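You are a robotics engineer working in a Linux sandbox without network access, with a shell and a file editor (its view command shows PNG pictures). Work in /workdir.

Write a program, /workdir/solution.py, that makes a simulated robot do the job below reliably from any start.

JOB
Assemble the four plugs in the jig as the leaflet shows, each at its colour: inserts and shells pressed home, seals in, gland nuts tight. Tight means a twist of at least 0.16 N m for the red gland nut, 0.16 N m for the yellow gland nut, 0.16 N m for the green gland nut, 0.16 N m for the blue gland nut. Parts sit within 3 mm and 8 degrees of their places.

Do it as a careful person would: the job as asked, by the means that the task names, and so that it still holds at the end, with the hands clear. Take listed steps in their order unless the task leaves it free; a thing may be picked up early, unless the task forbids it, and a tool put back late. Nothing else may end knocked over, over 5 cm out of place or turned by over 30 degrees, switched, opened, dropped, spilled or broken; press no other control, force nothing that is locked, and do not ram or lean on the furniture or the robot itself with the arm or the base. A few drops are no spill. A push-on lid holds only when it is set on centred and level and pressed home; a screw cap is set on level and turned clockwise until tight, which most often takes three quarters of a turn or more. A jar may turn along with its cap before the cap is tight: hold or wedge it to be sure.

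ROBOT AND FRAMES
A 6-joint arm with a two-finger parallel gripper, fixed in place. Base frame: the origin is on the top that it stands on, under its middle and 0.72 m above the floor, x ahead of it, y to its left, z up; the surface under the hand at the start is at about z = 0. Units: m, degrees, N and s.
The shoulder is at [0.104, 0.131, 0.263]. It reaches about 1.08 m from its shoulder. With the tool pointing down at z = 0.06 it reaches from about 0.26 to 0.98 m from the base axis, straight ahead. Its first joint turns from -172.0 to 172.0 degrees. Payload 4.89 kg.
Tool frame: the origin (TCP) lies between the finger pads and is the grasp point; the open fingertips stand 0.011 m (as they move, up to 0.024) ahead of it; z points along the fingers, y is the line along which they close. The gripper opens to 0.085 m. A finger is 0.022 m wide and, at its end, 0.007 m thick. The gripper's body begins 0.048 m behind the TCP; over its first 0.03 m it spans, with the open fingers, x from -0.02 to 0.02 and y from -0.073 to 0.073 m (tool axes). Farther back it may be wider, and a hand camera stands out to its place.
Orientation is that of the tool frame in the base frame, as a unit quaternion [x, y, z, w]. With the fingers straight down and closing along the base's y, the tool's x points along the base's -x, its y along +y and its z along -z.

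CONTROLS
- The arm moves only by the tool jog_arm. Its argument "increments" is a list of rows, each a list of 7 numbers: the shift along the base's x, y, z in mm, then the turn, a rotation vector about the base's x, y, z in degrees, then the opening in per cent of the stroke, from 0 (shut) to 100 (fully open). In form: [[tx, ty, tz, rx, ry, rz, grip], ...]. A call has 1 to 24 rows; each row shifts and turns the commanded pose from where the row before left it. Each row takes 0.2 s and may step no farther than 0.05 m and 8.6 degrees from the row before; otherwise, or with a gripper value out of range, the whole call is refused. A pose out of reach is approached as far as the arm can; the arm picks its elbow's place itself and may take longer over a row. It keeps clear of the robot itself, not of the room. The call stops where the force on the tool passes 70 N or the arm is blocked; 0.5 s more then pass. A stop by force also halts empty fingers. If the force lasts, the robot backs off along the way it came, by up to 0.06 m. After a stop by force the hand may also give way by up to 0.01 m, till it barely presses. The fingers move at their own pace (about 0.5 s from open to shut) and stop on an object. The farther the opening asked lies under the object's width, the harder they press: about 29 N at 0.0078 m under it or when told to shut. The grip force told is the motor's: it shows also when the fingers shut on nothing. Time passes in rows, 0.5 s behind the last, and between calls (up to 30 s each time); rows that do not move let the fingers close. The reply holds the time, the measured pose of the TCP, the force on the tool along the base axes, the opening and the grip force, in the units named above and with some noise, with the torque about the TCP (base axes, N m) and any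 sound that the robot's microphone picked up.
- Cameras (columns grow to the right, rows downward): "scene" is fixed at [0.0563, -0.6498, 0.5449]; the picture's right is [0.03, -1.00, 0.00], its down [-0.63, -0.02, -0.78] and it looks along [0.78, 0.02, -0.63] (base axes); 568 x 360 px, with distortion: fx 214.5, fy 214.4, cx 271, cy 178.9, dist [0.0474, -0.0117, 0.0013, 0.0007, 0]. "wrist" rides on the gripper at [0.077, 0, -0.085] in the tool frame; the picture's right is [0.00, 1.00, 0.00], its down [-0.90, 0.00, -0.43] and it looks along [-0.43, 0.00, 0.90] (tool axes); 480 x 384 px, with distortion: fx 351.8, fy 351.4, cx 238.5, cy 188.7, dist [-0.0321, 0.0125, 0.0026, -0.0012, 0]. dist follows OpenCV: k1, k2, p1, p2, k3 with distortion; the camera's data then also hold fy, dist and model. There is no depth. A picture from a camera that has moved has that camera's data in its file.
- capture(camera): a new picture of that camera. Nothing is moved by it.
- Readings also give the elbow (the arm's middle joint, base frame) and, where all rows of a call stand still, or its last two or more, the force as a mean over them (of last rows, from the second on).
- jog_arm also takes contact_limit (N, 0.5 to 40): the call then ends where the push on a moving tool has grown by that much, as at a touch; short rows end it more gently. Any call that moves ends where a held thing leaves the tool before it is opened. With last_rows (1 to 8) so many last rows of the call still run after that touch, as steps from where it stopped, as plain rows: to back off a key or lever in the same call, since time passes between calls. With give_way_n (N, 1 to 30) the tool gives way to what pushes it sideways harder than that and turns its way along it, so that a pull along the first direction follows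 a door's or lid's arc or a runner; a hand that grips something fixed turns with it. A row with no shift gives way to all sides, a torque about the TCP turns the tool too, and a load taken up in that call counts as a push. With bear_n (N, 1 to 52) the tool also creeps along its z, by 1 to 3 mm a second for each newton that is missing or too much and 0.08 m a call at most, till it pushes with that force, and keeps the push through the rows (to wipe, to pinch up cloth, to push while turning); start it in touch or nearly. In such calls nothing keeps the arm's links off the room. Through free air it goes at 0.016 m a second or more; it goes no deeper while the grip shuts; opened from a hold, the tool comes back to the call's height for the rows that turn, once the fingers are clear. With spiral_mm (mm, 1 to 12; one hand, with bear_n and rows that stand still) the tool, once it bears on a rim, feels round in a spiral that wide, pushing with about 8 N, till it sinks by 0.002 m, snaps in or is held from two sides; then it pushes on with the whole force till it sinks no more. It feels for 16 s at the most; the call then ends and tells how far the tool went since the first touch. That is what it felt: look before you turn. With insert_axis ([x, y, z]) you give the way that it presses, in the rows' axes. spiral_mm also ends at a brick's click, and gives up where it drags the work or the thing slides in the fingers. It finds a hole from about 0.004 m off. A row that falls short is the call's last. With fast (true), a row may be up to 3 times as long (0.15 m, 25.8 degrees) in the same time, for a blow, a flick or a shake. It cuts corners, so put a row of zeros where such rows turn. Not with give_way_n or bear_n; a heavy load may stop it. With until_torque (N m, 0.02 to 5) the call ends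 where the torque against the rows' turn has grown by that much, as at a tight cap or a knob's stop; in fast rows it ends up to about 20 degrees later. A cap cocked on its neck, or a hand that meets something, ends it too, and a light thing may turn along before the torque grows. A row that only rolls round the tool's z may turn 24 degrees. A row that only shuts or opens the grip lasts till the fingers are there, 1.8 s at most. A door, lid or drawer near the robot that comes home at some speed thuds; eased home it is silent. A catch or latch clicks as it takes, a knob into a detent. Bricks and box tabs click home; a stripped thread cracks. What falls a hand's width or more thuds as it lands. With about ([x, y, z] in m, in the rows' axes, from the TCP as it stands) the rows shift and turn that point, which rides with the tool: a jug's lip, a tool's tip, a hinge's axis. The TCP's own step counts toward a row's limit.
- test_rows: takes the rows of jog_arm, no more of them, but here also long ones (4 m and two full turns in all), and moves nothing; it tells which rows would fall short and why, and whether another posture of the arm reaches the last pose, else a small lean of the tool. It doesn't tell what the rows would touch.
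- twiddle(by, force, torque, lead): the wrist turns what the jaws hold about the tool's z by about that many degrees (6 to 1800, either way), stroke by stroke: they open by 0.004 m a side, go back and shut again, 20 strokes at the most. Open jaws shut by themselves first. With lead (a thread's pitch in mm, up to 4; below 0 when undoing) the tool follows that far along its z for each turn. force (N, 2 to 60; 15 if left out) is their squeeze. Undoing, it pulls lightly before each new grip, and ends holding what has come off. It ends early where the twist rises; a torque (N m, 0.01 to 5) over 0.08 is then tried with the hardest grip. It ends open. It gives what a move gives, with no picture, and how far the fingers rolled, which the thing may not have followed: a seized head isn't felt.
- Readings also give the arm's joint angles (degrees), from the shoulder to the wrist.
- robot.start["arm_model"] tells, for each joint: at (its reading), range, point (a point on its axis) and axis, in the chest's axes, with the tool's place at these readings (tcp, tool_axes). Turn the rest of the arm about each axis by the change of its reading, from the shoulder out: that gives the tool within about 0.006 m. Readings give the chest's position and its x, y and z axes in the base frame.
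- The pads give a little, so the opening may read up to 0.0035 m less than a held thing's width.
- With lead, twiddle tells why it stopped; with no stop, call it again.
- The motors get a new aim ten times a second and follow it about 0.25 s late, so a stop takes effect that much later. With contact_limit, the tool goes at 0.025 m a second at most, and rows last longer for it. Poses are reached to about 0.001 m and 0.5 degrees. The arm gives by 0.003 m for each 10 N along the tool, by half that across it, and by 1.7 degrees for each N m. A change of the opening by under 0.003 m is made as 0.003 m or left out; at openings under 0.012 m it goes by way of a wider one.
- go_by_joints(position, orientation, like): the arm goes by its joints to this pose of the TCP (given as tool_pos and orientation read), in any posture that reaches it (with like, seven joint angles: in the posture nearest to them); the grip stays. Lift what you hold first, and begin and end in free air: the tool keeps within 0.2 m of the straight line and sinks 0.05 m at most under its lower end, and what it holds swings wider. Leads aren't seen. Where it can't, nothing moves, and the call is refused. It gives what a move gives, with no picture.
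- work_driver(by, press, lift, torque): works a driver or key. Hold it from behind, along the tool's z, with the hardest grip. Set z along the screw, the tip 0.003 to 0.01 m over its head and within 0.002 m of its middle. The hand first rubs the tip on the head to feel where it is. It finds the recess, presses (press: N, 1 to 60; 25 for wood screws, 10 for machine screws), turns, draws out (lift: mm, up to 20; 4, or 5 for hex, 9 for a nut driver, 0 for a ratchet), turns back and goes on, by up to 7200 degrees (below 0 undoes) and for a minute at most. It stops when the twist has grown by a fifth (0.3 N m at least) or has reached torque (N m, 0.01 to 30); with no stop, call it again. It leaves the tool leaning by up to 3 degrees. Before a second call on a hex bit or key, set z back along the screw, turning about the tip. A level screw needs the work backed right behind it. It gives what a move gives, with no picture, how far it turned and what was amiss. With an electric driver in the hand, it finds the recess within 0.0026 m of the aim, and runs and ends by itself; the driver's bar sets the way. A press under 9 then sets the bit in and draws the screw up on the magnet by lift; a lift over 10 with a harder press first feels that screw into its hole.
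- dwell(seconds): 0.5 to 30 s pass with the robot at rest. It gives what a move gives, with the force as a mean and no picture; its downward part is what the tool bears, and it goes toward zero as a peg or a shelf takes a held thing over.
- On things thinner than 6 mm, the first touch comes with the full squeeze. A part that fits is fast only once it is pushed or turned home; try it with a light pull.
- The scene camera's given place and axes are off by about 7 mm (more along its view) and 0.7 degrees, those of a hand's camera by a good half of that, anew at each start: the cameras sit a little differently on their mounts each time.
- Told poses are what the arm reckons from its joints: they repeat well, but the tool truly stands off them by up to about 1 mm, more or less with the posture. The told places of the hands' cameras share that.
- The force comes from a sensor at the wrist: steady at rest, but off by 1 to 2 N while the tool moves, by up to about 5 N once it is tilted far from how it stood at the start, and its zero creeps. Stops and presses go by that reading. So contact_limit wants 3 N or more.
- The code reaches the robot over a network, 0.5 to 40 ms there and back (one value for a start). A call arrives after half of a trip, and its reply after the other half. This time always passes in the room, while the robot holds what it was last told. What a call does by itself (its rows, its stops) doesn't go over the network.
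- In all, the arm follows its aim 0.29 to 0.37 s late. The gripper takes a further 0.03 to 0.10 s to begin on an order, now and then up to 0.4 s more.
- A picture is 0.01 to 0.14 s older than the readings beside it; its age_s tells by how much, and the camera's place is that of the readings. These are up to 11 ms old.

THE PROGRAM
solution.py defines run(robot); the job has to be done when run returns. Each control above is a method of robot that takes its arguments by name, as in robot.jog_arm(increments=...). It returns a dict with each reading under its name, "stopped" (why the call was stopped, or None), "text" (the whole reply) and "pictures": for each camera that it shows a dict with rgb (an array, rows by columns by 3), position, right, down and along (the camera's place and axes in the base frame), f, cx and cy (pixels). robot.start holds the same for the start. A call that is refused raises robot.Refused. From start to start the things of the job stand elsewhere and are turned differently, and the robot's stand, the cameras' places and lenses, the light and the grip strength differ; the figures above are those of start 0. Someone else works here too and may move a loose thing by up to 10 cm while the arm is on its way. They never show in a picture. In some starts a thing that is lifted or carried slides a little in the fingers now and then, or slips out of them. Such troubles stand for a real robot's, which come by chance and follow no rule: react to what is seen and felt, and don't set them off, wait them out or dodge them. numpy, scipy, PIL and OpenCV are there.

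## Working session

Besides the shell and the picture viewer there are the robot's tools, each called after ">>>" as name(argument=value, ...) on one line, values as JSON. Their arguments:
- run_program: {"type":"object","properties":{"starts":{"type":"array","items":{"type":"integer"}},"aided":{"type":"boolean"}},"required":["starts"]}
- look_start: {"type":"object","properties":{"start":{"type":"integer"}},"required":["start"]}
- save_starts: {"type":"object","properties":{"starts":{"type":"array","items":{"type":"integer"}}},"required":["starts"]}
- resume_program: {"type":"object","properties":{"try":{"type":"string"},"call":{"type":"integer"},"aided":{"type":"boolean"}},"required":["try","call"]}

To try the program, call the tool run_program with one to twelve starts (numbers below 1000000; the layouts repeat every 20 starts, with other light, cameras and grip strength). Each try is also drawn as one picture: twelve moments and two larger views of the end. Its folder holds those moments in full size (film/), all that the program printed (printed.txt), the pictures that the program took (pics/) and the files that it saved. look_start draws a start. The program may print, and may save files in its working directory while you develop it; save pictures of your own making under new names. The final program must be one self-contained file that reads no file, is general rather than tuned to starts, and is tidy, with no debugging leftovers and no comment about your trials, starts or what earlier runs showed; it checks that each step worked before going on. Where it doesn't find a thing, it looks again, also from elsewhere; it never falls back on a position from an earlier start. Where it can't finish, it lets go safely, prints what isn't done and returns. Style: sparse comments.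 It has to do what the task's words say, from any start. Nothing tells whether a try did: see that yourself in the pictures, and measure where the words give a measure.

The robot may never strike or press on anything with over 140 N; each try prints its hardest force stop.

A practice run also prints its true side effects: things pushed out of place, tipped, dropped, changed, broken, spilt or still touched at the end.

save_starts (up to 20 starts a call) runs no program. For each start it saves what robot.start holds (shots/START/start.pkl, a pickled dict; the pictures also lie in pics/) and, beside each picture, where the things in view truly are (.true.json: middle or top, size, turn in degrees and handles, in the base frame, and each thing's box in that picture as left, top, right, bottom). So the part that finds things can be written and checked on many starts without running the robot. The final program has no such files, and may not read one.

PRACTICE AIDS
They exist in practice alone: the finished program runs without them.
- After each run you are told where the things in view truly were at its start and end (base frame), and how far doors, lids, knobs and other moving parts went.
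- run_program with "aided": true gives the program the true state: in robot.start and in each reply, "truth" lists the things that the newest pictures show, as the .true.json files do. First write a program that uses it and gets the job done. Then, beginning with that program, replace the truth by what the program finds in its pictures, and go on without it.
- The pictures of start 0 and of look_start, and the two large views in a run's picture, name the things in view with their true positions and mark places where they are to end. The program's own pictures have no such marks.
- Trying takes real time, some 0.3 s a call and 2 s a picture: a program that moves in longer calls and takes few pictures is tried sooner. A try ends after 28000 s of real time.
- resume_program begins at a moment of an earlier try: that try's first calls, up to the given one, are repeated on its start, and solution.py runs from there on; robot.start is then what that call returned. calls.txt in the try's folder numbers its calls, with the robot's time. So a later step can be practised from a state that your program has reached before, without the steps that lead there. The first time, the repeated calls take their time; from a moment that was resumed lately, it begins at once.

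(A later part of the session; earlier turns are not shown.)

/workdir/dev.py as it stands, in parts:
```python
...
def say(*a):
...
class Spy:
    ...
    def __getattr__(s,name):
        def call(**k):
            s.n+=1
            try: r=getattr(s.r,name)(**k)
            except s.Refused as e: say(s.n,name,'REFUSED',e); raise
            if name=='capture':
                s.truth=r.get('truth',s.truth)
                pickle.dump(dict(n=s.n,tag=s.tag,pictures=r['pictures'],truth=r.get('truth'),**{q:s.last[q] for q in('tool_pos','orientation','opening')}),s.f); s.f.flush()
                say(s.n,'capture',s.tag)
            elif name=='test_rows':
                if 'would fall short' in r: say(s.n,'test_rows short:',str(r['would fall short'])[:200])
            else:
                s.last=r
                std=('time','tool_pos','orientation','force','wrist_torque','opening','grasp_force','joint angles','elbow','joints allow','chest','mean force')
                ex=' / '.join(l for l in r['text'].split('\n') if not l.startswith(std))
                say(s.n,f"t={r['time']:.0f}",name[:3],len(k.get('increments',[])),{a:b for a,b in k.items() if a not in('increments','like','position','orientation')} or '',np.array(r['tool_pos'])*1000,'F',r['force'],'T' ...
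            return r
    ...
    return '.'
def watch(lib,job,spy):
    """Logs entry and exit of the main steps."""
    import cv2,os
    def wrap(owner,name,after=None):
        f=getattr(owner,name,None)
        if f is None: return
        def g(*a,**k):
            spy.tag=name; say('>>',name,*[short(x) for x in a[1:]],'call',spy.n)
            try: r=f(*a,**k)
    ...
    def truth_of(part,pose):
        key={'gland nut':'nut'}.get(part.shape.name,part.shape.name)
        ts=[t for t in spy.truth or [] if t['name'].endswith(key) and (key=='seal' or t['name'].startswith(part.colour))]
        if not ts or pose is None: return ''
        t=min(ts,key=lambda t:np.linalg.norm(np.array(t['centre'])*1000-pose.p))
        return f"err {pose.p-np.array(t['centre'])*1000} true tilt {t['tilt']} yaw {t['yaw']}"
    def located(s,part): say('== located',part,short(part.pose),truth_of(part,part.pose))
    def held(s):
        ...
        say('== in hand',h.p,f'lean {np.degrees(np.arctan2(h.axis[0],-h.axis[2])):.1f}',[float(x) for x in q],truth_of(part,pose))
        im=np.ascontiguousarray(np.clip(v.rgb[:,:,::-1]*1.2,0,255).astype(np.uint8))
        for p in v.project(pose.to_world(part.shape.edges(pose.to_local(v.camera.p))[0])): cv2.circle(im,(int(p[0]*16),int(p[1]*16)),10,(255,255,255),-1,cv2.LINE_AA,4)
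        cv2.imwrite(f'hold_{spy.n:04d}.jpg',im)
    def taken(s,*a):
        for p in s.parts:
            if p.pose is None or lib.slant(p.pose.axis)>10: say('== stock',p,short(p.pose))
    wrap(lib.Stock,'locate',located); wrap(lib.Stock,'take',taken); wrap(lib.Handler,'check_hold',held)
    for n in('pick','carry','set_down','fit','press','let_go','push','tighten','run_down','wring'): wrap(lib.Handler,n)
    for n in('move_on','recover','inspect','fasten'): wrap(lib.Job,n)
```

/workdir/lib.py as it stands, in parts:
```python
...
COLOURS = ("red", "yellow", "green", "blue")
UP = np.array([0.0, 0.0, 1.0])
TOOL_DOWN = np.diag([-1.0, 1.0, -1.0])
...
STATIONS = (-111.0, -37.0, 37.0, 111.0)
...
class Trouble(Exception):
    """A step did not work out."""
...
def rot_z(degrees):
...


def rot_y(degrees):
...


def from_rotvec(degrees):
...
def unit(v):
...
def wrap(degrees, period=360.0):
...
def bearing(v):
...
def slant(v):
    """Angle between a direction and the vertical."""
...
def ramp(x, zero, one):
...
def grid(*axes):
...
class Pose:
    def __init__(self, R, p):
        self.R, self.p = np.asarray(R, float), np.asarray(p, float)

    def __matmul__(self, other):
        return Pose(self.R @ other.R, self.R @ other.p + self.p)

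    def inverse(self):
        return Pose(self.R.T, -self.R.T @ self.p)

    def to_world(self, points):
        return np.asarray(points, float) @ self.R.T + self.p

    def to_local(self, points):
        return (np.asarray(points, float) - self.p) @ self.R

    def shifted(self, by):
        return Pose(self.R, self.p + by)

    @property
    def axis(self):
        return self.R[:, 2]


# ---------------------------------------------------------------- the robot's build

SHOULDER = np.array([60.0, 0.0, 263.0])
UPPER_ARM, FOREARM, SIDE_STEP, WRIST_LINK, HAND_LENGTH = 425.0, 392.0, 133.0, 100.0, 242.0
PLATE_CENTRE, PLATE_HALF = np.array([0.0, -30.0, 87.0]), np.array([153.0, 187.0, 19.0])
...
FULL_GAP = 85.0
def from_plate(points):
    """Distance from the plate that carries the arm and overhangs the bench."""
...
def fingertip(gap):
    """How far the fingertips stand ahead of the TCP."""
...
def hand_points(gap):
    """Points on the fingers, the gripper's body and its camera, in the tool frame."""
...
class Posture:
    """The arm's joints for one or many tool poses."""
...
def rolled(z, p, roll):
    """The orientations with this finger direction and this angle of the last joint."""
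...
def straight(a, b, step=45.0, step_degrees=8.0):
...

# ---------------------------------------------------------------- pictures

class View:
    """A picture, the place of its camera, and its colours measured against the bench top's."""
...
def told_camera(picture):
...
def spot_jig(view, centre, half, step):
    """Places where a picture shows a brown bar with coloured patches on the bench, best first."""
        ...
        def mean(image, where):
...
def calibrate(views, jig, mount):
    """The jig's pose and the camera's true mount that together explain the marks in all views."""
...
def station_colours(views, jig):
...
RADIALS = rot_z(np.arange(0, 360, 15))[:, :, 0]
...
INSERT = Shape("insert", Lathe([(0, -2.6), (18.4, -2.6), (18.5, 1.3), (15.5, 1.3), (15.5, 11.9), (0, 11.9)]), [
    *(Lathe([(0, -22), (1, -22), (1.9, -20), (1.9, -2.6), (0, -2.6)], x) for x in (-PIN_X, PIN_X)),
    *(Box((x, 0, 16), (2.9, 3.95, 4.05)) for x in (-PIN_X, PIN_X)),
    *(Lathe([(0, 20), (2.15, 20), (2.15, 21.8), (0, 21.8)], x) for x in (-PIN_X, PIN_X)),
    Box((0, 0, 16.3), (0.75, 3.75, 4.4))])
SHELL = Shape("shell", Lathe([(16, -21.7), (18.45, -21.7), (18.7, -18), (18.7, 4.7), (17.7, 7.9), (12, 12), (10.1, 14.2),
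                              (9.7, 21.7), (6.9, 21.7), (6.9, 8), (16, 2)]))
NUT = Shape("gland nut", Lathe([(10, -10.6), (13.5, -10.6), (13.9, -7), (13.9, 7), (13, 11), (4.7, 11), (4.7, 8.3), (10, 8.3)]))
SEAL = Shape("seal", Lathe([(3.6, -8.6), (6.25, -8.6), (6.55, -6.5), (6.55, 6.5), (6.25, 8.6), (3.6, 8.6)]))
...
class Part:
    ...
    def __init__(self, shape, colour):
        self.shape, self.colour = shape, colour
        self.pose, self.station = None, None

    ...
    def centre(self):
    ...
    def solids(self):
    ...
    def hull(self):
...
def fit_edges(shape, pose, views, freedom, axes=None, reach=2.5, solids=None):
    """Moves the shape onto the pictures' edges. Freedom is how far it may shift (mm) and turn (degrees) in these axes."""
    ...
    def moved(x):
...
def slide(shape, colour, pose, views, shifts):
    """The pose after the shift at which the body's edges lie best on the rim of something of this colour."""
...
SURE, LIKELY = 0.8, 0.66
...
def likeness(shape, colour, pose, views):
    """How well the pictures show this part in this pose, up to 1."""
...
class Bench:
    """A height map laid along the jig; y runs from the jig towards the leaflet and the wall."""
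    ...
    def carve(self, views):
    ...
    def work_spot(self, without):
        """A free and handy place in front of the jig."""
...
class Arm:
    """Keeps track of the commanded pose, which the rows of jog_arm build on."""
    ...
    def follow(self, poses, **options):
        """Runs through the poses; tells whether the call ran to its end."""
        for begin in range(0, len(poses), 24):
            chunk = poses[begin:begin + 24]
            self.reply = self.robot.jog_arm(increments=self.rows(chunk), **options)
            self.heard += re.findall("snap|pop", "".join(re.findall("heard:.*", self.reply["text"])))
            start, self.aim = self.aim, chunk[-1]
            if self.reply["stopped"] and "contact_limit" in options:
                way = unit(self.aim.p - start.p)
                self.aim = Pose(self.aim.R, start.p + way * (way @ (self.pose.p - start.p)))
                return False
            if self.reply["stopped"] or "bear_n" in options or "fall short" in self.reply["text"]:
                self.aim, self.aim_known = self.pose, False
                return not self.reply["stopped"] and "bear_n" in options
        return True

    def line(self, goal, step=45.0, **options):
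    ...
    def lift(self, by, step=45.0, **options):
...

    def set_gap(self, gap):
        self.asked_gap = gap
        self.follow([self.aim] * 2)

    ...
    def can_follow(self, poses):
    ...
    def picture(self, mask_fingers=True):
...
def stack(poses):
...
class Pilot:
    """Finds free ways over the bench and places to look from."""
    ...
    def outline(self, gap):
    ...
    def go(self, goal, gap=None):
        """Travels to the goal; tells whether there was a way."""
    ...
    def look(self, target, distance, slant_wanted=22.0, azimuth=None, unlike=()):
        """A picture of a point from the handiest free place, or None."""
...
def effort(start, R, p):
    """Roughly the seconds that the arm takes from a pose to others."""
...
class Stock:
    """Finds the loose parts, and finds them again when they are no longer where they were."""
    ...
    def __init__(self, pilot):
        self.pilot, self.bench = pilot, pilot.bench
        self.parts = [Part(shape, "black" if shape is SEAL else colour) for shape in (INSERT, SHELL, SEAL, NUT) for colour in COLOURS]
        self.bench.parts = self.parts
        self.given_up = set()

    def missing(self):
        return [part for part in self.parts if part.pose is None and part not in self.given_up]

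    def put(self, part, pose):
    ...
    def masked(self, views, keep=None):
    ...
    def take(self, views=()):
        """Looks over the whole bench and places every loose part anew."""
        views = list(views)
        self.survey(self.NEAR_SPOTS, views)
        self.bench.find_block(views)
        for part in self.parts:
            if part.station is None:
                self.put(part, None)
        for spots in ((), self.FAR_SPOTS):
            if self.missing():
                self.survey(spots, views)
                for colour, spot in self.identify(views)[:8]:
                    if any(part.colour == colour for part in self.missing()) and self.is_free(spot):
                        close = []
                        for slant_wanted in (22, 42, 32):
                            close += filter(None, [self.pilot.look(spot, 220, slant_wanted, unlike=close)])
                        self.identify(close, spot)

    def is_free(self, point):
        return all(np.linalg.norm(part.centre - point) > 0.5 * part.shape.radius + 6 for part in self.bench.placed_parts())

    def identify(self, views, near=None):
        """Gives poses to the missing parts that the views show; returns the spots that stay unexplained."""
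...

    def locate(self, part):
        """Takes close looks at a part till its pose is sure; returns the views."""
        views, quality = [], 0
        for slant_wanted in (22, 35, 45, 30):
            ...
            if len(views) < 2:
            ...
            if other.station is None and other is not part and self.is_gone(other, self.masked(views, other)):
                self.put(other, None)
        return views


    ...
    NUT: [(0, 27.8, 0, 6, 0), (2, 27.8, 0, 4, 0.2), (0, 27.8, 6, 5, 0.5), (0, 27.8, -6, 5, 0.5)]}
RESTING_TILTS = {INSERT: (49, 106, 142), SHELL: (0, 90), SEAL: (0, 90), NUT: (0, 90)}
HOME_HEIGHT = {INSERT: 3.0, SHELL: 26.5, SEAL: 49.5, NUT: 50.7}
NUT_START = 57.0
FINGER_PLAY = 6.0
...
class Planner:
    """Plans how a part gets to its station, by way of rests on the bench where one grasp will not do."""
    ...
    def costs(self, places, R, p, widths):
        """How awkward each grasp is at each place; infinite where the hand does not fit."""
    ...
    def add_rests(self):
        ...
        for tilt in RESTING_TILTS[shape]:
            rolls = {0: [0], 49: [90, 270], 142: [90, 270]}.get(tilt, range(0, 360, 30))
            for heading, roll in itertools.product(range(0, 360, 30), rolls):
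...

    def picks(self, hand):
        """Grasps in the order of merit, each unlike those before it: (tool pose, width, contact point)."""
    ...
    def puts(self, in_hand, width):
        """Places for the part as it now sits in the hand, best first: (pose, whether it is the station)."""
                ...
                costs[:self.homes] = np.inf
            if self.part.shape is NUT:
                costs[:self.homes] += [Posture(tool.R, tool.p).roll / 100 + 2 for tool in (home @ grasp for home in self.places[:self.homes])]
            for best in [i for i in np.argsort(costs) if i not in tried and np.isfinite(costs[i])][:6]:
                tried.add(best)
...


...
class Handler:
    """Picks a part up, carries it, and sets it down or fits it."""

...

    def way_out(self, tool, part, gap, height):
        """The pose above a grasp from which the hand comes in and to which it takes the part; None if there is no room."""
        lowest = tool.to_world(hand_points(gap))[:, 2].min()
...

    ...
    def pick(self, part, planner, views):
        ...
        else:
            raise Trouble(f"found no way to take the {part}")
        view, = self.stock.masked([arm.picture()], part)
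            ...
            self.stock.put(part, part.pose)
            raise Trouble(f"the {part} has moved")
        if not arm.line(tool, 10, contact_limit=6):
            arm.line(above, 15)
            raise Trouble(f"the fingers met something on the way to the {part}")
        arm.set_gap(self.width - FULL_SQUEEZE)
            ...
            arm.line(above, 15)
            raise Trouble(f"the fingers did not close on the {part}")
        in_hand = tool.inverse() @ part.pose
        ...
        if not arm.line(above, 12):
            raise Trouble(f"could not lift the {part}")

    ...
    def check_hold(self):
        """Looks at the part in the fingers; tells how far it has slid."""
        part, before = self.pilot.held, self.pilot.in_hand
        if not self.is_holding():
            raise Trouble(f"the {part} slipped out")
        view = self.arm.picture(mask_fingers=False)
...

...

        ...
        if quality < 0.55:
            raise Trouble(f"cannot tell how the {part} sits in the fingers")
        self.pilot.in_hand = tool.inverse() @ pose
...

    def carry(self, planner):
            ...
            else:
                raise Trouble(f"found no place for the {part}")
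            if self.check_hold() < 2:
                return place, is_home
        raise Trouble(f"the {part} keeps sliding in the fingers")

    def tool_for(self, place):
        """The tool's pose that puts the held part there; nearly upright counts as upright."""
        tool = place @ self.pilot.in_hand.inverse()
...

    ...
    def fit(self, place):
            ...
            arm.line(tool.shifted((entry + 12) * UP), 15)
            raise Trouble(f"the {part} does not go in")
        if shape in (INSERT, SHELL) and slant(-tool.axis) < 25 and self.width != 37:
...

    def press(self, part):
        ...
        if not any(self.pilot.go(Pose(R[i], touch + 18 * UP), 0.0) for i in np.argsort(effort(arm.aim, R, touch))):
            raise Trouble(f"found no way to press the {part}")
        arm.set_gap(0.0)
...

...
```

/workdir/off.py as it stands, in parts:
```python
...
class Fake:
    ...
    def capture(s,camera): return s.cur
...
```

```bash
cd /workdir
python3 - <<'EOF'
import re
p='src/60_arm.py'; s=open(p).read()
s=s.replace('''    @property
    def force(self):
        return np.array(self.reply["force"], float)

    @property
    def twist(self):
        return self.reply["wrist_torque"][2]
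''','''    @property
    def load(self):
        """The force on the tool, and the torque about the vertical."""
        return np.r_[self.reply["force"], self.reply["wrist_torque"][2]]

    @property
    def roll(self):
        return Posture(self.aim.R, self.aim.p).roll
''')
s=s.replace('''                self.aim = Pose(self.aim.R, start.p + way * (way @ (self.pose.p - start.p)))
                return False
            if self.reply["stopped"] or "bear_n" in options or "fall short" in self.reply["text"]:
                self.aim, self.aim_known = self.pose, False
                return not self.reply["stopped"] and "bear_n" in options
''','''                self.aim, self.aim_known = Pose(self.aim.R, start.p + way * (way @ (self.pose.p - start.p))), False
                return False
            if self.reply["stopped"] or "fall short" in self.reply["text"]:
                self.aim, self.aim_known = self.pose, False
                return False
''')
s=s.replace('''    def set_gap(self, gap):
''','''    def steer(self, point, goal):
        """Moves by what a point of the tool measurably lacks to its goal, which takes up the joints' play."""
        return self.line(self.aim.shifted(goal - self.pose.to_world(point)), 10, contact_limit=5)

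    def set_gap(self, gap):
''')
open(p,'w').write(s)

p='src/75_grasp.py'; s=open(p).read()
s=s.replace("INSERT: (49, 106, 142)","INSERT: (48, 142)").replace("{0: [0], 49: [90, 270], 142: [90, 270]}","{0: [0], 48: [90, 270], 142: [90, 270]}")
s=s.replace('''            if self.part.shape is NUT:
                costs[:self.homes] += [Posture(tool.R, tool.p).roll / 100 + 2 for tool in (home @ grasp for home in self.places[:self.homes])]
''','')
open(p,'w').write(s)
EOF
cat > src/80_handling.py <<'EOF'


# ---------------------------------------------------------------- handling one part

STIFFNESS = 2.7
SAFE_HEIGHT = 55.0
FULL_SQUEEZE = 9.0
# Above its place on the plug: where a part begins to enter, and how far short of it it may stop.
ENTRY = {INSERT: 19.0, SHELL: 22.0, SEAL: 7.5, NUT: 12.0}
SLACK = {INSERT: 4.0, SHELL: 4.0, SEAL: 2.5, NUT: 3.0}
SEARCH = np.r_[[np.zeros(3)], 1.5 * RADIALS[::6], 2.5 * RADIALS[3::6]]


class Handler:
    """Picks a part up, carries it, and sets it down or fits it."""

    def __init__(self, stock):
        self.stock, self.pilot = stock, stock.pilot
        self.arm, self.bench = stock.pilot.arm, stock.bench
        self.width, self.contact = 0.0, np.zeros(3)
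        self.full_grip = 30.0

    def way_out(self, tool, part, gap, height):
        """The pose above a grasp from which the hand comes in and to which it takes the part; None if there is no room."""
        lowest = tool.to_world(hand_points(gap))[:, 2].min()
        points = np.r_[hand_points(gap), tool.to_local(part.hull()[::4] + 3 * UP)]
        upward = unit(UP - tool.R[:, 1] * tool.R[2, 1])
        for way in (upward, unit(upward - tool.axis), -tool.axis):
            above = tool.shifted(way * max(height - lowest, 25) / way[2])
            R, p = stack(straight(tool, above, 6))
            if self.bench.room(R, p, hand_points(gap), part).min() > 1 and from_plate(points @ tool.R.T + p[:, None]).min() > 2:
                return above
        return None

    def opening_for(self, tool, part, width):
        room = self.bench.room(tool.R, tool.p, hand_points(width + FINGER_PLAY), part)
        return width + FINGER_PLAY + 2 * np.clip(room - 3, 0, 3)

    def pick(self, part, planner):
        arm, pilot = self.arm, self.pilot
        for tool, self.width, self.contact in planner.picks(arm.aim):
            gap = self.opening_for(tool, part, self.width)
            above = self.way_out(tool, part, gap, max(SAFE_HEIGHT, part.hull()[:, 2].max() + 10))
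            if above and pilot.go(above, gap) and arm.can_follow(straight(above, tool, 10)):
                break
        else:
            raise Trouble(f"found no way to take the {part}")
        if self.stock.has_moved(part, arm.picture()):
            raise Trouble(f"the {part} has moved")
        if not arm.line(tool, 10, contact_limit=6):
            arm.line(above, 15)
            raise Trouble(f"the fingers met something on the way to the {part}")
        arm.set_gap(self.width - FULL_SQUEEZE)
        if not self.is_holding():
            arm.set_gap(gap)
            arm.line(above, 15)
            raise Trouble(f"the fingers did not close on the {part}")
        if part.shape is not SEAL:
            self.full_grip = arm.reply["grasp_force"]
        in_hand = arm.pose.inverse() @ part.pose
        square = from_rotvec(np.degrees(np.cross(in_hand.axis, unit(in_hand.axis * [1, 0, 1]))))
        pilot.held, pilot.in_hand = part, Pose(square @ in_hand.R, (self.contact + square @ (in_hand.p - self.contact)) * [1, 0, 1])
        self.stock.put(part, None)
        if not arm.line(above, 12):
            raise Trouble(f"could not lift the {part}")

    def is_holding(self):
        return self.width - 3 < self.arm.gap < self.width + 2

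    def check_hold(self):
        """Looks at the part in the fingers; tells how far it has slid."""
        part, before = self.pilot.held, self.pilot.in_hand
        if not self.is_holding():
            raise Trouble(f"the {part} slipped out")
        view = self.arm.picture(mask_fingers=False)
        tool, shape = view.tool, part.shape

        def fitted(pose, freedom):
            pose = fit_edges(shape, pose, [view], freedom, tool.R, 1.0)
            if shape is INSERT:
                pose = fit_edges(shape, pose, [view], [0, 0, 0, 0, 0, 4], pose.R, 1.0, shape.solids[1:])
            return likeness(shape, part.colour, pose, [view]), pose

        results = [fitted(tool @ before, [0.3, 0.15, 0.5, 0, 0.5, 0])]
        if results[0][0] < SURE or np.linalg.norm(tool.to_local(results[0][1].p) - before.p) > 0.8:
            shifts = grid(np.arange(-6, 7), [0], np.arange(-8, 15)) @ tool.R.T
            for swing_by in (0, -8, 8, -16, 16, -26, 26):
                R = rot_y(swing_by)
                pose = tool @ Pose(R @ before.R, self.contact + R @ (before.p - self.contact))
                quality, pose = fitted(slide(shape, part.colour, pose, [view], shifts), [2, 0.15, 3, 0, 5, 0])
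                results.append((quality - 0.03, pose))
        quality, pose = max(results, key=first)
        self.debug = (view, pose, [round(r[0], 2) for r in results])
        if quality < 0.45:
            raise Trouble(f"cannot tell how the {part} sits in the fingers")
        self.pilot.in_hand = tool.inverse() @ pose
        return np.abs(self.pilot.in_hand.to_world(shape.hull) - before.to_world(shape.hull)).max()

    def carry(self, planner):
        """Brings the part over its next place; returns that place and whether it is the station."""
        arm, pilot, part = self.arm, self.pilot, self.pilot.held
        self.check_hold()
        for _ in range(4):
            for place, is_home in planner.puts(pilot.in_hand, self.width):
                tool = self.tool_for(place)
                drop = place.to_world(part.shape.hull)[:, 2].min()
                above = tool.shifted((ENTRY[part.shape] + 12 if is_home else SAFE_HEIGHT - drop) * UP)
                if pilot.go(above) and arm.can_follow(straight(above, tool, 10)):
                    break
            else:
                raise Trouble(f"found no place for the {part}")
            if self.check_hold() < 2:
                return place, is_home
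        raise Trouble(f"the {part} keeps sliding in the fingers")

    def tool_for(self, place):
        """The tool's pose that puts the held part there; nearly upright counts as upright."""
        tool = place @ self.pilot.in_hand.inverse()
        if slant(-tool.axis) < 1.5:
            R = rot_z(bearing(tool.R[:, 1]) - 90) @ TOOL_DOWN
            tool = Pose(R, place.p - R @ self.pilot.in_hand.p)
        return tool

    def let_go(self, lift):
        arm, pilot, part = self.arm, self.pilot, self.pilot.held
        pose = arm.pose @ pilot.in_hand
        arm.set_gap(self.opening_for(arm.aim, part, self.width))
        pilot.held = None
        self.stock.put(part, pose)
        arm.line(arm.aim.shifted(lift * unit(UP - arm.aim.R[:, 1] * arm.aim.R[2, 1])), 15)

    def set_down(self, place):
        arm = self.arm
        tool = self.tool_for(place)
        if arm.line(tool.shifted(12 * UP), 10, contact_limit=6):
            arm.line(tool.shifted(-3 * UP), 2, contact_limit=3)
        self.let_go(SAFE_HEIGHT)

    def put_away(self):
        """Sets the held part down on a free spot, however it sits in the fingers."""
        arm, pilot = self.arm, self.pilot
        spot, points = self.bench.work_spot(pilot.held), pilot.outline(arm.gap)
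        for R in [arm.aim.R, *(rot_z(np.arange(0, 360, 90)) @ TOOL_DOWN)]:
            lowest = (points @ R.T)[:, 2].min()
            if pilot.go(Pose(R, spot - R @ pilot.in_hand.p * [1, 1, 0] + (30 - lowest) * UP)):
                break
        arm.lift(-5 - arm.aim.to_world(points)[:, 2].min(), 10, contact_limit=4)
        self.let_go(SAFE_HEIGHT)

    def give_way(self, rest, push, pivot=None):
        """One step towards bearing down with this force and none sideways; with a pivot, none about that either."""
        arm = self.arm
        aim, load = arm.aim, arm.load - rest
        side = np.linalg.norm(load[:2])
        down = np.clip((push - load[2]) / STIFFNESS, -2, 2.2 * ramp(side - 0.3 * load[2], 5, 1.5))
        aim = aim.shifted(np.r_[unit(load[:2]) * min(side / 4, 0.6) * ramp(side, 0.5, 1), -down])
        if pivot is not None:
            twist = load[3] - np.cross(pivot - aim.p, load[:3])[2] / 1000
            R = rot_z(0.6 * np.sign(twist) * ramp(abs(twist), 0.025, 0.08))
            aim = Pose(R @ aim.R, pivot + R @ (aim.p - pivot))
        return arm.follow([aim])

    def push(self, rest, force):
        """Presses straight down till a snap is heard, the force is reached or the fingers slide; then eases off."""
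        arm = self.arm
        start, height, heard = arm.aim, arm.pose.p[2], len(arm.heard)
        for _ in range(14):
            if "snap" in arm.heard[heard:] or (arm.load - rest)[2] > force or arm.pose.p[2] < height - 4:
                break
            self.give_way(rest, force + 2)
        arm.follow([Pose(start.R, np.r_[start.p[:2], arm.aim.p[2] + max((arm.load - rest)[2] - 1, 0) / STIFFNESS])] * 2)

    def feed(self, rest, floor):
        """Works the held part down till it stalls; tells whether that is at this height of the tool."""
        arm, shape = self.arm, self.pilot.held.shape
        lowest, stalled = arm.pose.p[2], 0
        while self.is_holding() and lowest > floor - 1.5 and stalled < (2 if lowest < floor + SLACK[shape] else 8):
            self.give_way(rest, 4 if shape is NUT else 7, (arm.aim @ self.pilot.in_hand).p if shape is INSERT else None)
            lowest, stalled = (arm.pose.p[2], 0) if arm.pose.p[2] < lowest - 0.3 else (lowest, stalled + 1)
        return lowest < floor + SLACK[shape]

    def fit(self, place):
        """Lowers the held part onto its plug, and pushes it home where the grasp allows."""
        arm, part = self.arm, self.pilot.held
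        shape, tool = part.shape, self.tool_for(place)
        foot = self.pilot.in_hand.to_world(-shape.half_height * UP)
        entry = ENTRY[shape] - (place.p[2] - self.bench.jig.p[2] - HOME_HEIGHT[shape]) * (shape is INSERT)
        for offset in SEARCH:
            arm.line(tool.shifted(offset + (entry + 9) * UP), 10)
            for height in (6.5, 4.5, 3):
                arm.steer(foot, tool.to_world(foot) + offset + (entry + height) * UP)
            rest = arm.load
            arm.lift(-entry - 3, 3, contact_limit=4)
            if self.feed(rest, tool.p[2]) or not self.is_holding():
                break
            arm.lift(tool.p[2] + entry + 3 - arm.pose.p[2], 4)
        else:
            arm.lift(10)
            raise Trouble(f"the {part} does not go in")
        if self.is_holding():
            firm = shape is SHELL or (shape is INSERT and slant(-tool.axis) < 25 and self.width < INSERT.width - 2)
            self.push(rest, 26 if firm else 0)

    def press(self, part, force):
        """Presses on a part with the shut fingertips; tells how far its top then stands above its place."""
        arm = self.arm
        spins = bearing(self.bench.jig.R[:, 0]) + np.arange(0, 360, 180 if part.shape is INSERT else 30)
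        R = rot_z(spins) @ TOOL_DOWN
        touch = part.centre + (part.shape.half_height + fingertip(0)) * UP
        if not any(self.pilot.go(Pose(R[i], touch + 25 * UP), 0.0) for i in np.argsort(effort(arm.aim, R, touch))):
            raise Trouble(f"found no way to press the {part}")
        arm.set_gap(0.0)
        rest, above = arm.load, arm.aim
        if not arm.lift(-30, 3, contact_limit=4):
            self.push(rest, force if arm.pose.p[2] < touch[2] + 10 else 8)
        height = arm.pose.p[2] - touch[2]
        arm.line(above, 15)
        return height


# ---------------------------------------------------------------- screwing a nut on

PITCH, STROKE = 2.0, 165.0
NUT_GAP, RUNNING_GRIP = 38.0, 19.0
SEATED, TIGHT, WANTED_TWIST = 0.1, 0.19, 0.28


class Wrench:
    """Turns a nut that sits on its plug, in strokes of the last joint."""

    def __init__(self, handler, nut):
        self.handler, self.arm, self.nut = handler, handler.arm, nut
        self.rest = self.arm.load
        self.axis = nut.centre[:2]

    def come_in(self):
        arm = self.arm
        p = self.nut.centre + (fingertip(NUT.width) - 5) * UP
        if not self.handler.pilot.go(Pose(rolled(-UP, p, -STROKE), p + 28 * UP), NUT_GAP):
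            raise Trouble(f"found no way to the {self.nut}")
        if not arm.lift(-28, 10, contact_limit=5):
            raise Trouble(f"the fingers met something on the way to the {self.nut}")

    def grip(self, force):
        self.arm.set_gap(NUT.width - 7.8 * min(force / self.handler.full_grip, 1.1))
        if abs(self.arm.gap - NUT.width) > 2.5:
            raise Trouble(f"the fingers did not close on the {self.nut}")

    def take_hold(self):
        arm = self.arm
        for _ in range(4):
            if np.linalg.norm(arm.pose.p[:2] - self.axis) > 0.25:
                arm.steer(np.zeros(3), np.r_[self.axis, arm.pose.p[2]])
        self.rest = arm.load
        self.grip(RUNNING_GRIP)

    def roll(self, degrees, pitch, **options):
        start = self.arm.aim
        angles = np.linspace(0, degrees, int(np.ceil(abs(degrees) / 20)) + 1)[1:]
        return self.arm.follow([Pose(start.R @ rot_z(angle), start.p - pitch * angle / 360 * UP) for angle in angles], **options)

    def swing_back(self, to):
        self.arm.set_gap(NUT_GAP)
        self.roll(to - self.arm.roll, 0)
        self.take_hold()

    def relax(self):
        for _ in range(3):
            load = self.arm.load - self.rest
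            if np.linalg.norm(load[:2]) > 1.2 or not -0.5 < load[2] < 3.5:
                self.handler.give_way(self.rest, 1.5)

    @property
    def twist(self):
        return (self.arm.load - self.rest)[3]

    def run_down(self):
        """Turns till the twist rises; tells whether it did, with nothing popping out of its seat."""
        arm, heard = self.arm, len(self.arm.heard)
        self.take_hold()
        for _ in range(6):
            places = []
            for _ in range(3):
                self.relax()
                places.append(arm.pose.p[:2])
                seated = not self.roll(2 * STROKE / 3, PITCH, until_torque=SEATED) or self.twist > SEATED
                if seated or "pop" in arm.heard[heard:]:
                    return "pop" not in arm.heard[heard:]
            self.axis = np.mean(places, 0)
            self.swing_back(-STROKE)
        return False

    def wring(self):
        """Twists the seated nut with a firm grip; returns the twist reached."""
        if self.arm.roll > STROKE - 80:
            self.swing_back(0)
        self.relax()
        self.grip(34)
        twists, start = [0.0], self.arm.roll
        while max(twists) < WANTED_TWIST and self.arm.roll < start + 75 and sum(twist > TIGHT for twist in twists) < 8:
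            self.roll(4 if self.twist < 0.08 else 2, PITCH)
            twists.append(self.twist)
        return max(twists)

    def tighten(self):
        """Returns the twist reached."""
        self.come_in()
        twist = self.wring() if self.run_down() else 0.0
        self.arm.set_gap(NUT_GAP)
        self.arm.lift(28, 10)
        return twist
EOF
python3 - <<'EOF'
p='/workdir/src/70_stock.py'; s=open(p).read()
s=s.replace('''    def locate(self, part):
        """Takes close looks at a part till its pose is sure; returns the views."""''','''    def has_moved(self, part, view):
        return likeness(part.shape, part.colour, part.pose, self.masked([view], part)) < 0.45

    def locate(self, part):
        """Takes close looks at a part till its pose is sure."""''')
s=s.replace('''                self.put(other, None)
        return views
''','''                self.put(other, None)
''')
s=s.replace('''                        self.identify(close, spot)

''','''                        self.identify(close, spot)
        self.unfound = set(self.missing())

''')
s=s.replace("self.given_up = set()","self.unfound = set()").replace("if part.pose is None and part not in self.given_up]","if part.pose is None]")
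open(p,'w').write(s)
EOF
cat > src/90_job.py <<'EOF'


# ---------------------------------------------------------------- the job

STEPS = (INSERT, SHELL, SEAL, NUT)


class Job:
    def __init__(self, robot):
        self.robot = robot
        self.arm = Arm(robot)
        self.pilot = self.bench = self.stock = self.handler = None
        self.stations = {}
        self.done = {colour: 0 for colour in COLOURS}

    def jig_guesses(self):
        for _ in range(2):
            scene = self.robot.capture(camera="scene")["pictures"]["scene"]
            for view in (View(scene, told_camera(scene)), None):
                for _, jig in spot_jig(view or self.arm.picture(), (250, -100), 850, 6)[:2]:
                    yield jig

    def measure_jig(self, jig):
        """Looks at the jig from all round; that also tells how the hand's camera truly sits."""
        arm = self.arm
        self.pilot = Pilot(arm, Bench(jig))
        here = jig.to_local(arm.aim.p)
        if here[1] > 40:
            arm.line(Pose(arm.aim.R, jig.to_world([0.6 * here[0], 40, here[2]])))
        view = self.pilot.look(jig.p, 330, azimuth=bearing(jig.R[:, 1]))
        found = spot_jig(view, jig.p, 300, 3) if view else []
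        if not found:
            raise Trouble("the jig is not there")
        jig = self.pilot.bench.jig = found[0][1]
        arm.bench_tint = view.bench_tint
        views, heading = [view], bearing(-arm.aim.R[:, 0]) + arm.roll
        for roll, slant_wanted in [(-135, 22), (-80, 42), (-45, 22), (45, 22), (90, 42), (135, 22)][::-1 if arm.roll > 0 else 1]:
            views += filter(None, [self.pilot.look(jig.p, 270, slant_wanted, heading - roll)])
        jig, arm.mount = calibrate(views, jig, arm.mount)
        return jig, views

    def get_ready(self):
        for guess in self.jig_guesses():
            try:
                jig, views = self.measure_jig(guess)
                break
            except Trouble as trouble:
                print(f"Looking for the jig again: {trouble}.")
        else:
            raise Trouble("the jig was not found")
        self.bench = self.pilot.bench = Bench(jig)
        self.bench.carve(views)
        self.stations = {colour: jig @ Pose(np.eye(3), [STATIONS[i], 0, 0]) for colour, i in station_colours(views, jig).items()}
        self.stock = Stock(self.pilot)
        self.handler = Handler(self.stock)
        self.stock.take(views)

    def choose(self, shape, colour):
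        """The part that goes on a plug next, or is on it already."""
        stock = self.stock
        fitting = [part for part in stock.parts if part.shape is shape and part.colour in (colour, "black") and part.station in (None, colour)]
        if set(stock.missing()) - stock.unfound or all(part.pose is None for part in fitting):
            stock.take()
        found = [part for part in fitting if part.pose is not None]
        if not found:
            raise Trouble(f"the {fitting[0]} was not found")
        return min(found, key=lambda part: (part.station is None, part.tries, np.linalg.norm(part.centre - self.stations[colour].p)))

    def move_on(self, part, colour):
        """Takes a part one stage nearer to its plug; tells whether it snapped home there."""
        handler = self.handler
        self.stock.locate(part)
        planner = Planner(self.bench, part, self.stations[colour])
        handler.pick(part, planner)
        place, is_home = handler.carry(planner)
        if not is_home:
            handler.set_down(place)
            return False
        heard = len(self.arm.heard)
        handler.fit(place)
        handler.let_go(ENTRY[part.shape] + 15)
        part.station = colour
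        self.stock.put(part, Pose(place.R, self.stations[colour].p + HOME_HEIGHT[part.shape] * UP))
        return self.arm.heard[heard:] == ["snap"] and part.shape in (INSERT, SHELL)

    def feel(self, part, force, highest):
        """Presses on a part of a plug; returns how far above its place it stands."""
        height = self.handler.press(part, force)
        if not -2.5 < height < highest:
            part.station = None
            self.stock.put(part, None)
            raise Trouble(f"the {part} does not sit on its plug")
        return height

    def fasten(self, nut):
        height, home = NUT_START - HOME_HEIGHT[NUT], nut.pose
        for _ in range(4):
            self.stock.put(nut, home.shifted(height * UP))
            try:
                twist = Wrench(self.handler, nut).tighten()
            except Trouble as trouble:
                twist = 0.0
                self.recover(trouble)
            self.stock.put(nut, home)
            heard = len(self.arm.heard)
            height = self.feel(nut, 32, 11)
            if twist > TIGHT and height < 1.5 and not self.arm.heard[heard:]:
                return
        raise Trouble(f"the {nut} does not come tight")

    def install(self, shape, colour):
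        part, snapped = self.choose(shape, colour), False
        part.tries += 1
        for _ in range(5):
            if part.station is None:
                snapped = self.move_on(part, colour)
        if part.station is None:
            raise Trouble(f"could not turn the {part} upright")
        if shape is NUT:
            self.fasten(part)
        elif not snapped and self.feel(part, 10 if shape is SEAL else 32, 8) > 2:
            raise Trouble(f"the {part} does not go home")
        self.done[colour] += 1

    def recover(self, trouble):
        """Gets the hand empty and into free air."""
        print(f"Trouble: {trouble}.")
        arm, pilot = self.arm, self.pilot
        if pilot.held and self.handler.is_holding():
            arm.lift(15, 10, contact_limit=10)
            try:
                self.handler.put_away()
            except Trouble as further:
                return self.recover(further)
        pilot.held = None
        arm.set_gap(min(arm.gap + 8, FULL_GAP))
        lowest = arm.aim.to_world(hand_points(arm.gap))[:, 2].min()
        arm.lift(max(110 - lowest, 1), 10, contact_limit=12)

    def assemble(self):
        self.get_ready()
        for stage, shape in enumerate(STEPS):
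            for colour in list(np.repeat(COLOURS, 2)) * 4:
                if self.done[colour] == stage:
                    try:
                        self.install(shape, colour)
                    except (Trouble, self.robot.Refused) as trouble:
                        self.recover(trouble)
        self.arm.lift(60, 10, contact_limit=12)


def run(robot):
    job = Job(robot)
    try:
        job.assemble()
    except (Trouble, robot.Refused) as trouble:
        print(f"Stopped: {trouble}.")
    for colour, count in job.done.items():
        print(f"{colour} plug:", "not done: " + ", ".join(shape.name for shape in STEPS[count:]) if count < len(STEPS) else "assembled")
EOF
sed -i 's/        self.pose, self.station = None, None/        self.pose, self.station, self.tries = None, None, 0/' src/40_parts.py
cat > dev_main.py <<'EOF'
import sys; sys.path.insert(0,'/workdir')
import lib
from lib import *
from dev import *
def run(robot):
    t0=time.time(); spy=Spy(robot); watch(lib,spy)
    lib.print=lambda *a:(say('PRINT',*a),print(*a))
    try: lib.run(spy)
    except Exception: say(traceback.format_exc()); print(traceback.format_exc()[-600:])
    say('real',time.time()-t0,'cpu',time.process_time()); print('real',round(time.time()-t0),'cpu',round(time.process_time()),'calls',spy.n)
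EOF
python3 - <<'EOF'
p='/workdir/dev.py'; s=open(p).read()
s=s.replace("def watch(lib,job,spy):","def watch(lib,spy):")
s=s.replace('''    for n in('pick','carry','set_down','fit','press','let_go','push','tighten','run_down','wring'): wrap(lib.Handler,n)
    for n in('move_on','recover','inspect','fasten'): wrap(lib.Job,n)''','''    def moved(s,part,view): say('== hover',part,round(float(lib.likeness(part.shape,part.colour,part.pose,s.masked([view],part))),2),truth_of(part,part.pose))
    wrap(lib.Stock,'has_moved',moved)
    for n in('pick','carry','set_down','fit','feed','press','let_go','push','put_away'): wrap(lib.Handler,n)
    for n in('tighten','run_down','wring'): wrap(lib.Wrench,n)
    for n in('move_on','recover','install','fasten'): wrap(lib.Job,n)''')
s=s.replace('''true tilt {t['tilt']} yaw {t['yaw']}"''','''true tilt {t['tilt']}"+(f" dyaw {lib.wrap(lib.bearing(pose.R[:,0])-t['yaw'],180):.1f}" if key=='insert' and t['tilt']<10 else '')''')
open(p,'w').write(s)
EOF
./build.sh; cp dev_main.py solution.py; python3 -c "import lib"; sed -i 's/\\|^<< \\(check_hold/\\|^>> has_moved\\|^<< has_moved\\|^>> feed\\|^<< \\(check_hold/' lg.sh; cat lg.sh
```

```text
#!/bin/bash
# compact step log of a try
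grep -v "^[0-9]" /workdir/runs/$1/log.txt | grep -v "^>> \(check_hold\|carry\|pick\|let_go\|locate\|push\)\|^>> has_moved\|^<< has_moved\|^>> feed\|^<< \(check_hold\|carry\|move_on\|push\)\|^  \+[~^]\|^    \|dev.py\|^!! move_on" | sed 's/\(\[[01]\.[0-9]*\), [0-9., ]*\]/\1..]/' | cut -c1-${2:-150}
```

>>> run_program(starts=[0,2,9,11], aided=true)

```text
start 0: the program ran to its end; ended at 1168 s after 1007 calls; force stops 0; side effects: none; picture: runs/017_start0/film.png
truly, at the start (base frame, m): cord seal middle [0.838, -0.253, 0.009], turned -131.0 degrees; red pin insert middle [0.418, -0.058, 0.022], turned -82.0 degrees; red plug shell middle [0.803, -0.563, 0.022], turned 108.0 degrees; red gland nut middle [0.494, 0.03, 0.011], turned 43.0 degrees; yellow pin insert middle [0.409, -0.248, 0.027], turned -7.0 degrees; yellow plug shell middle [0.975, -0.437, 0.022], turned -49.0 degrees; yellow gland nut middle [0.637, -0.04, 0.011], turned -178.0 degrees; green pin insert middle [0.483, -0.19, 0.027], turned -7.0 degrees; green plug shell middle [0.695, -0.454, 0.022], turned 45.0 degrees; green gland nut middle [0.539, -0.106, 0.011], turned 154.0 degrees; blue pin insert middle [0.475, -0.256, 0.027], turned -7.0 degrees; blue plug shell middle [0.826, -0.306, 0.022], turned -145.0 degrees; blue gland nut middle [0.6, 0.09, 0.011], turned -105.0 degrees; plug leaflet middle [0.872, -0.077, 0.133], turned -44.0 degrees; slotted block middle [0.446, -0.219, 0.012], turned -7.0 degrees; grey lead middle [0.424, 0.178, 0.003]
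truly, at the end (base frame, m): cord seal middle [0.737, -0.369, 0.075], turned 100.0 degrees; cord seal middle [0.683, -0.316, 0.075], turned 105.0 degrees; red plug shell middle [0.579, -0.211, 0.052], turned -41.0 degrees; red gland nut middle [0.579, -0.211, 0.076], turned 165.0 degrees; yellow plug shell middle [0.631, -0.264, 0.052], turned -94.0 degrees; yellow gland nut middle [0.631, -0.264, 0.077], turned -43.0 degrees; green pin insert middle [0.684, -0.316, 0.029], turned 134.0 degrees; green plug shell middle [0.684, -0.316, 0.052], turned 44.0 degrees; green gland nut middle [0.684, -0.316, 0.077], turned -70.0 degrees; blue plug shell middle [0.736, -0.368, 0.052], turned -162.0 degrees; blue gland nut middle [0.736, -0.368, 0.077], turned 16.0 degrees; plug leaflet middle [0.872, -0.077, 0.133], turned -44.0 degrees; slotted block middle [0.446, -0.219, 0.012], turned -7.0 degrees
truly, parts that move: brown mailer left inner wall turns from 90 (shut) to 0 (open) degrees: 0 at the start, 0 to 0 on the way, 0 at the end
red plug: assembled
yellow plug: assembled
green plug: assembled
blue plug: assembled
real 1106 cpu 117 calls 1007

start 2: the program ran to its end; ended at 1973 s after 2023 calls; force stops 0; side effects: none; picture: runs/017_start2/film.png
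truly, at the start (base frame, m): cord seal middle [0.372, -0.556, 0.009], turned 122.0 degrees; cord seal middle [0.457, -0.844, 0.009], turned -110.0 degrees; red pin insert middle [0.281, -0.192, 0.027], turned -94.0 degrees; red plug shell middle [0.1, -0.726, 0.022], turned 53.0 degrees; red gland nut middle [0.383, -0.236, 0.011], turned -99.0 degrees; yellow pin insert middle [0.215, -0.187, 0.027], turned -94.0 degrees; yellow plug shell middle [0.281, -0.895, 0.022], turned -96.0 degrees; yellow gland nut middle [0.348, -0.352, 0.011], turned 37.0 degrees; green pin insert middle [0.276, -0.258, 0.027], turned -94.0 degrees; green plug shell middle [0.106, -0.653, 0.022], turned 88.0 degrees; green gland nut middle [0.46, -0.296, 0.011], turned -179.0 degrees; blue pin insert middle [0.243, -0.334, 0.018], turned 175.0 degrees; blue plug shell middle [0.273, -0.718, 0.022], turned -50.0 degrees; blue gland nut middle [0.435, -0.208, 0.011], turned -174.0 degrees; slotted block middle [0.246, -0.222, 0.012], turned -94.0 degrees; black lead middle [0.279, -0.024, 0.003]
truly, at the end (base frame, m): cord seal middle [0.287, -0.531, 0.006], turned 93.0 degrees; cord seal middle [0.21, -0.483, 0.08], turned 168.0 degrees; cord seal middle [0.09, -0.562, 0.006], turned -69.0 degrees; cord seal middle [0.0, -0.526, 0.006], turned -59.0 degrees; red pin insert middle [0.21, -0.409, 0.029], turned 90.0 degrees; red plug shell middle [0.21, -0.409, 0.053], turned 22.0 degrees; red gland nut middle [0.383, -0.236, 0.011], turned -99.0 degrees; yellow plug shell middle [0.21, -0.483, 0.052], turned -127.0 degrees; yellow gland nut middle [0.21, -0.483, 0.079], turned -139.0 degrees; green pin insert middle [0.21, -0.557, 0.029], turned 90.0 degrees; green plug shell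 middle [0.21, -0.557, 0.053], turned -2.0 degrees; green gland nut middle [0.46, -0.296, 0.011], turned -179.0 degrees; blue plug shell middle [0.21, -0.631, 0.053], turned -139.0 degrees; blue gland nut middle [0.435, -0.208, 0.011], turned -174.0 degrees; slotted block middle [0.246, -0.222, 0.012], turned -94.0 degrees; plug leaflet middle [0.522, -0.567, 0.133], turned -90.0 degrees
truly, parts that move: brown mailer left lid wing turns from 90 (shut) to 0 (open) degrees: 0 at the start, 0 to 0 on the way, 0 at the end
Trouble: the arm was stopped on its way: stopped in row 16: the held thing left the tool; the commanded pose is now the measured one.
Trouble: found no way to take the seal.
Trouble: the seal does not go home.
Trouble: the seal does not go home.
Trouble: the arm was stopped on its way: stopped in row 18: the held thing left the tool; the commanded pose is now the measured one.
Trouble: found no way to take the seal.
Trouble: found no way to take the seal.
Trouble: could not turn the seal upright.
Trouble: found no way to take the seal.
Trouble: found no way to take the seal.
Trouble: the seal does not go home.
Trouble: the seal does not go home.
Trouble: found no way to take the seal.
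Trouble: found no way to take the seal.
Trouble: found no way to take the seal.
Trouble: the seal is not where it was.
Trouble: found no way to take the seal.
Trouble: found no way to take the seal.
Trouble: the seal does not go home.
Trouble: the seal does not go home.
Trouble: found no way to take the seal.
Trouble: found no way to take the seal.
Trouble: found no way to take the seal.
Trouble: found no way to take the seal.
Trouble: found no way to take the seal.
Trouble: found no way to take the seal.
Trouble: found no way to take the seal.
Trouble: found no way to take the seal.
Trouble: found no way to take the seal.
Trouble: found no way to take the seal.
Trouble: the yellow gland nut has moved.
Trouble: the yellow gland nut is not where it was.
Trouble: the yellow gland nut does not come tight.
red plug: not done: seal, gland nut
yellow plug: assembled
green plug: not done: seal, gland nut
blue plug: not done: seal, gland nut
real 2091 cpu 397 calls 2023

start 9: the program ran to its end; ended at 2134 s after 1813 calls; force stops 0; side effects: none; picture: runs/017_start9/film.png
truly, at the start (base frame, m): red pin insert middle [0.256, -0.254, 0.027], turned -82.0 degrees; red plug shell middle [0.154, -0.899, 0.022], turned -63.0 degrees; red gland nut middle [0.368, -0.237, 0.011], turned -4.0 degrees; yellow pin insert middle [0.191, -0.263, 0.027], turned -82.0 degrees; yellow plug shell middle [0.256, -0.772, 0.022], turned -122.0 degrees; yellow gland nut middle [0.327, -0.411, 0.011], turned -79.0 degrees; green pin insert middle [0.354, -0.31, 0.019], turned -37.0 degrees; green plug shell middle [0.289, -0.879, 0.022], turned 105.0 degrees; green gland nut middle [0.356, -0.348, 0.011], turned -99.0 degrees; blue pin insert middle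 [0.249, -0.4, 0.019], turned 171.0 degrees; blue plug shell middle [0.351, -0.779, 0.022], turned 131.0 degrees; blue gland nut middle [0.429, -0.234, 0.011], turned -9.0 degrees; grey lead middle [0.425, -0.074, 0.003]; black lead middle [0.329, -0.074, 0.003]; grey lead connector middle [0.451, 0.033, 0.007], turned 0.0 degrees; grey lead plug middle [0.399, 0.035, 0.008], turned 0.0 degrees
truly, at the end (base frame, m): cord seal middle [0.261, -0.533, 0.075], turned -119.0 degrees; cord seal middle [0.26, -0.681, 0.075], turned -22.0 degrees; yellow pin insert middle [0.26, -0.533, 0.029], turned 89.0 degrees; yellow plug shell middle [0.26, -0.533, 0.052], turned 12.0 degrees; yellow gland nut middle [0.26, -0.533, 0.077], turned 7.0 degrees; green pin insert middle [0.26, -0.607, 0.029], turned -91.0 degrees; green plug shell middle [0.26, -0.607, 0.053], turned 30.0 degrees; green gland nut middle [0.356, -0.348, 0.011], turned -99.0 degrees; blue plug shell middle [0.26, -0.681, 0.052], turned 41.0 degrees; blue gland nut middle [0.26, -0.681, 0.077], turned 98.0 degrees; plug leaflet middle [0.539, -0.55, 0.133], turned -91.0 degrees
truly, parts that move: brown mailer left inner wall turns from 90 (shut) to 0 (open) degrees: 0 at the start, 0 to 0 on the way, 0 at the end; brown mailer left wall top turns from 90 (shut) to 0 (open) degrees: 0 at the start, 0 to 0 on the way, 0 at the end; brown mailer left back ear turns from 90 (shut) to 0 (open) degrees: 0 at the start, 0 to 0 on the way, 0 at the end; brown mailer left outer wall turns from 90 (shut) to 0 (open) degrees: -0 at the start, -0 to -0 on the way, -0 at the end
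Trouble: the arm was stopped on its way: stopped in row 18: the held thing left the tool; the commanded pose is now the measured one.
Trouble: could not turn the seal upright.
Trouble: cannot tell how the seal sits in the fingers.
Trouble: the seal has moved.
Trouble: the seal is not where it was.
Trouble: the seal was not found.
Trouble: found no way to take the seal.
Trouble: found no way to take the seal.
Trouble: found no way to take the seal.
red plug: assembled
yellow plug: assembled
green plug: not done: seal, gland nut
blue plug: assembled
real 2262 cpu 310 calls 1813

start 11: the program ran to its end; ended at 1243 s after 1113 calls; force stops 0; side effects: none; picture: runs/017_start11/film.png
truly, at the start (base frame, m): cord seal middle [0.423, -0.305, 0.009], turned 7.0 degrees; cord seal middle [0.206, -0.379, 0.009], turned -86.0 degrees; red pin insert middle [0.785, -0.311, 0.018], turned -172.0 degrees; red plug shell middle [0.162, -0.146, 0.022], turned -84.0 degrees; red gland nut middle [0.841, -0.42, 0.011], turned -33.0 degrees; yellow pin insert middle [0.88, -0.143, 0.022], turned -101.0 degrees; yellow plug shell middle [0.166, -0.281, 0.022], turned -82.0 degrees; yellow gland nut middle [0.719, -0.292, 0.011], turned -146.0 degrees; green pin insert middle [0.626, -0.297, 0.022], turned -152.0 degrees; green plug shell middle [0.368, -0.11, 0.022], turned -48.0 degrees; green gland nut middle [0.677, -0.352, 0.011], turned 97.0 degrees; blue pin insert middle [0.678, -0.136, 0.027], turned -170.0 degrees; blue plug shell middle [0.274, -0.23, 0.022], turned -89.0 degrees; blue gland nut middle [0.868, -0.288, 0.011], turned -60.0 degrees; plug leaflet middle [0.481, -0.515, 0.133], turned 175.0 degrees; slotted block middle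 [0.717, -0.162, 0.012], turned -170.0 degrees
truly, at the end (base frame, m): cord seal middle [0.587, -0.215, 0.084], turned -107.0 degrees; cord seal middle [0.519, -0.212, 0.079], turned -146.0 degrees; cord seal middle [0.445, -0.207, 0.079], turned -42.0 degrees; cord seal middle [0.372, -0.212, 0.079], turned 26.0 degrees; red plug shell middle [0.591, -0.21, 0.053], turned -58.0 degrees; red gland nut middle [0.841, -0.42, 0.011], turned -33.0 degrees; yellow pin insert middle [0.517, -0.21, 0.029], turned 0.0 degrees; yellow plug shell middle [0.517, -0.21, 0.053], turned -75.0 degrees; yellow gland nut middle [0.719, -0.292, 0.011], turned -146.0 degrees; green pin insert middle [0.443, -0.21, 0.029], turned 180.0 degrees; green plug shell middle [0.443, -0.21, 0.053], turned -17.0 degrees; green gland nut middle [0.677, -0.352, 0.011], turned 97.0 degrees; blue plug shell middle [0.369, -0.21, 0.053], turned 150.0 degrees; blue gland nut middle [0.868, -0.288, 0.011], turned -60.0 degrees; plug leaflet middle [0.481, -0.515, 0.133], turned 175.0 degrees; slotted block middle [0.717, -0.162, 0.012], turned -170.0 degrees
truly, parts that move: brown mailer left back ear turns from 90 (shut) to 0 (open) degrees: 0 at the start, 0 to 0 on the way, 0 at the end
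Trouble: the seal does not go home.
Trouble: the seal does not go home.
Trouble: the seal does not go home.
Trouble: the seal does not go home.
Trouble: the seal does not go home.
Trouble: the seal does not go home.
Trouble: the seal does not go home.
Trouble: the seal does not go home.
Trouble: the seal does not go home.
Trouble: the seal does not go home.
Trouble: the seal does not go home.
Trouble: the seal does not go home.
Trouble: the seal does not go home.
Trouble: the seal does not go home.
Trouble: the seal does not go home.
Trouble: the seal does not go home.
Trouble: the seal does not go home.
Trouble: the seal does not go home.
Trouble: the seal does not go home.
Trouble: the seal does not go home.
Trouble: the seal does not go home.
Trouble: the seal does not go home.
Trouble: the seal does not go home.
Trouble: the seal does not go home.
Trouble: the seal does not go home.
Trouble: the seal does not go home.
Trouble: the seal does not go home.
Trouble: the seal does not go home.
Trouble: the seal does not go home.
Trouble: the seal does not go home.
Trouble: the seal does not go home.
Trouble: the seal does not go home.
red plug: not done: seal, gland nut
yellow plug: not done: seal, gland nut
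green plug: not done: seal, gland nut
blue plug: not done: seal, gland nut
real 1062 cpu 123 calls 1113
```

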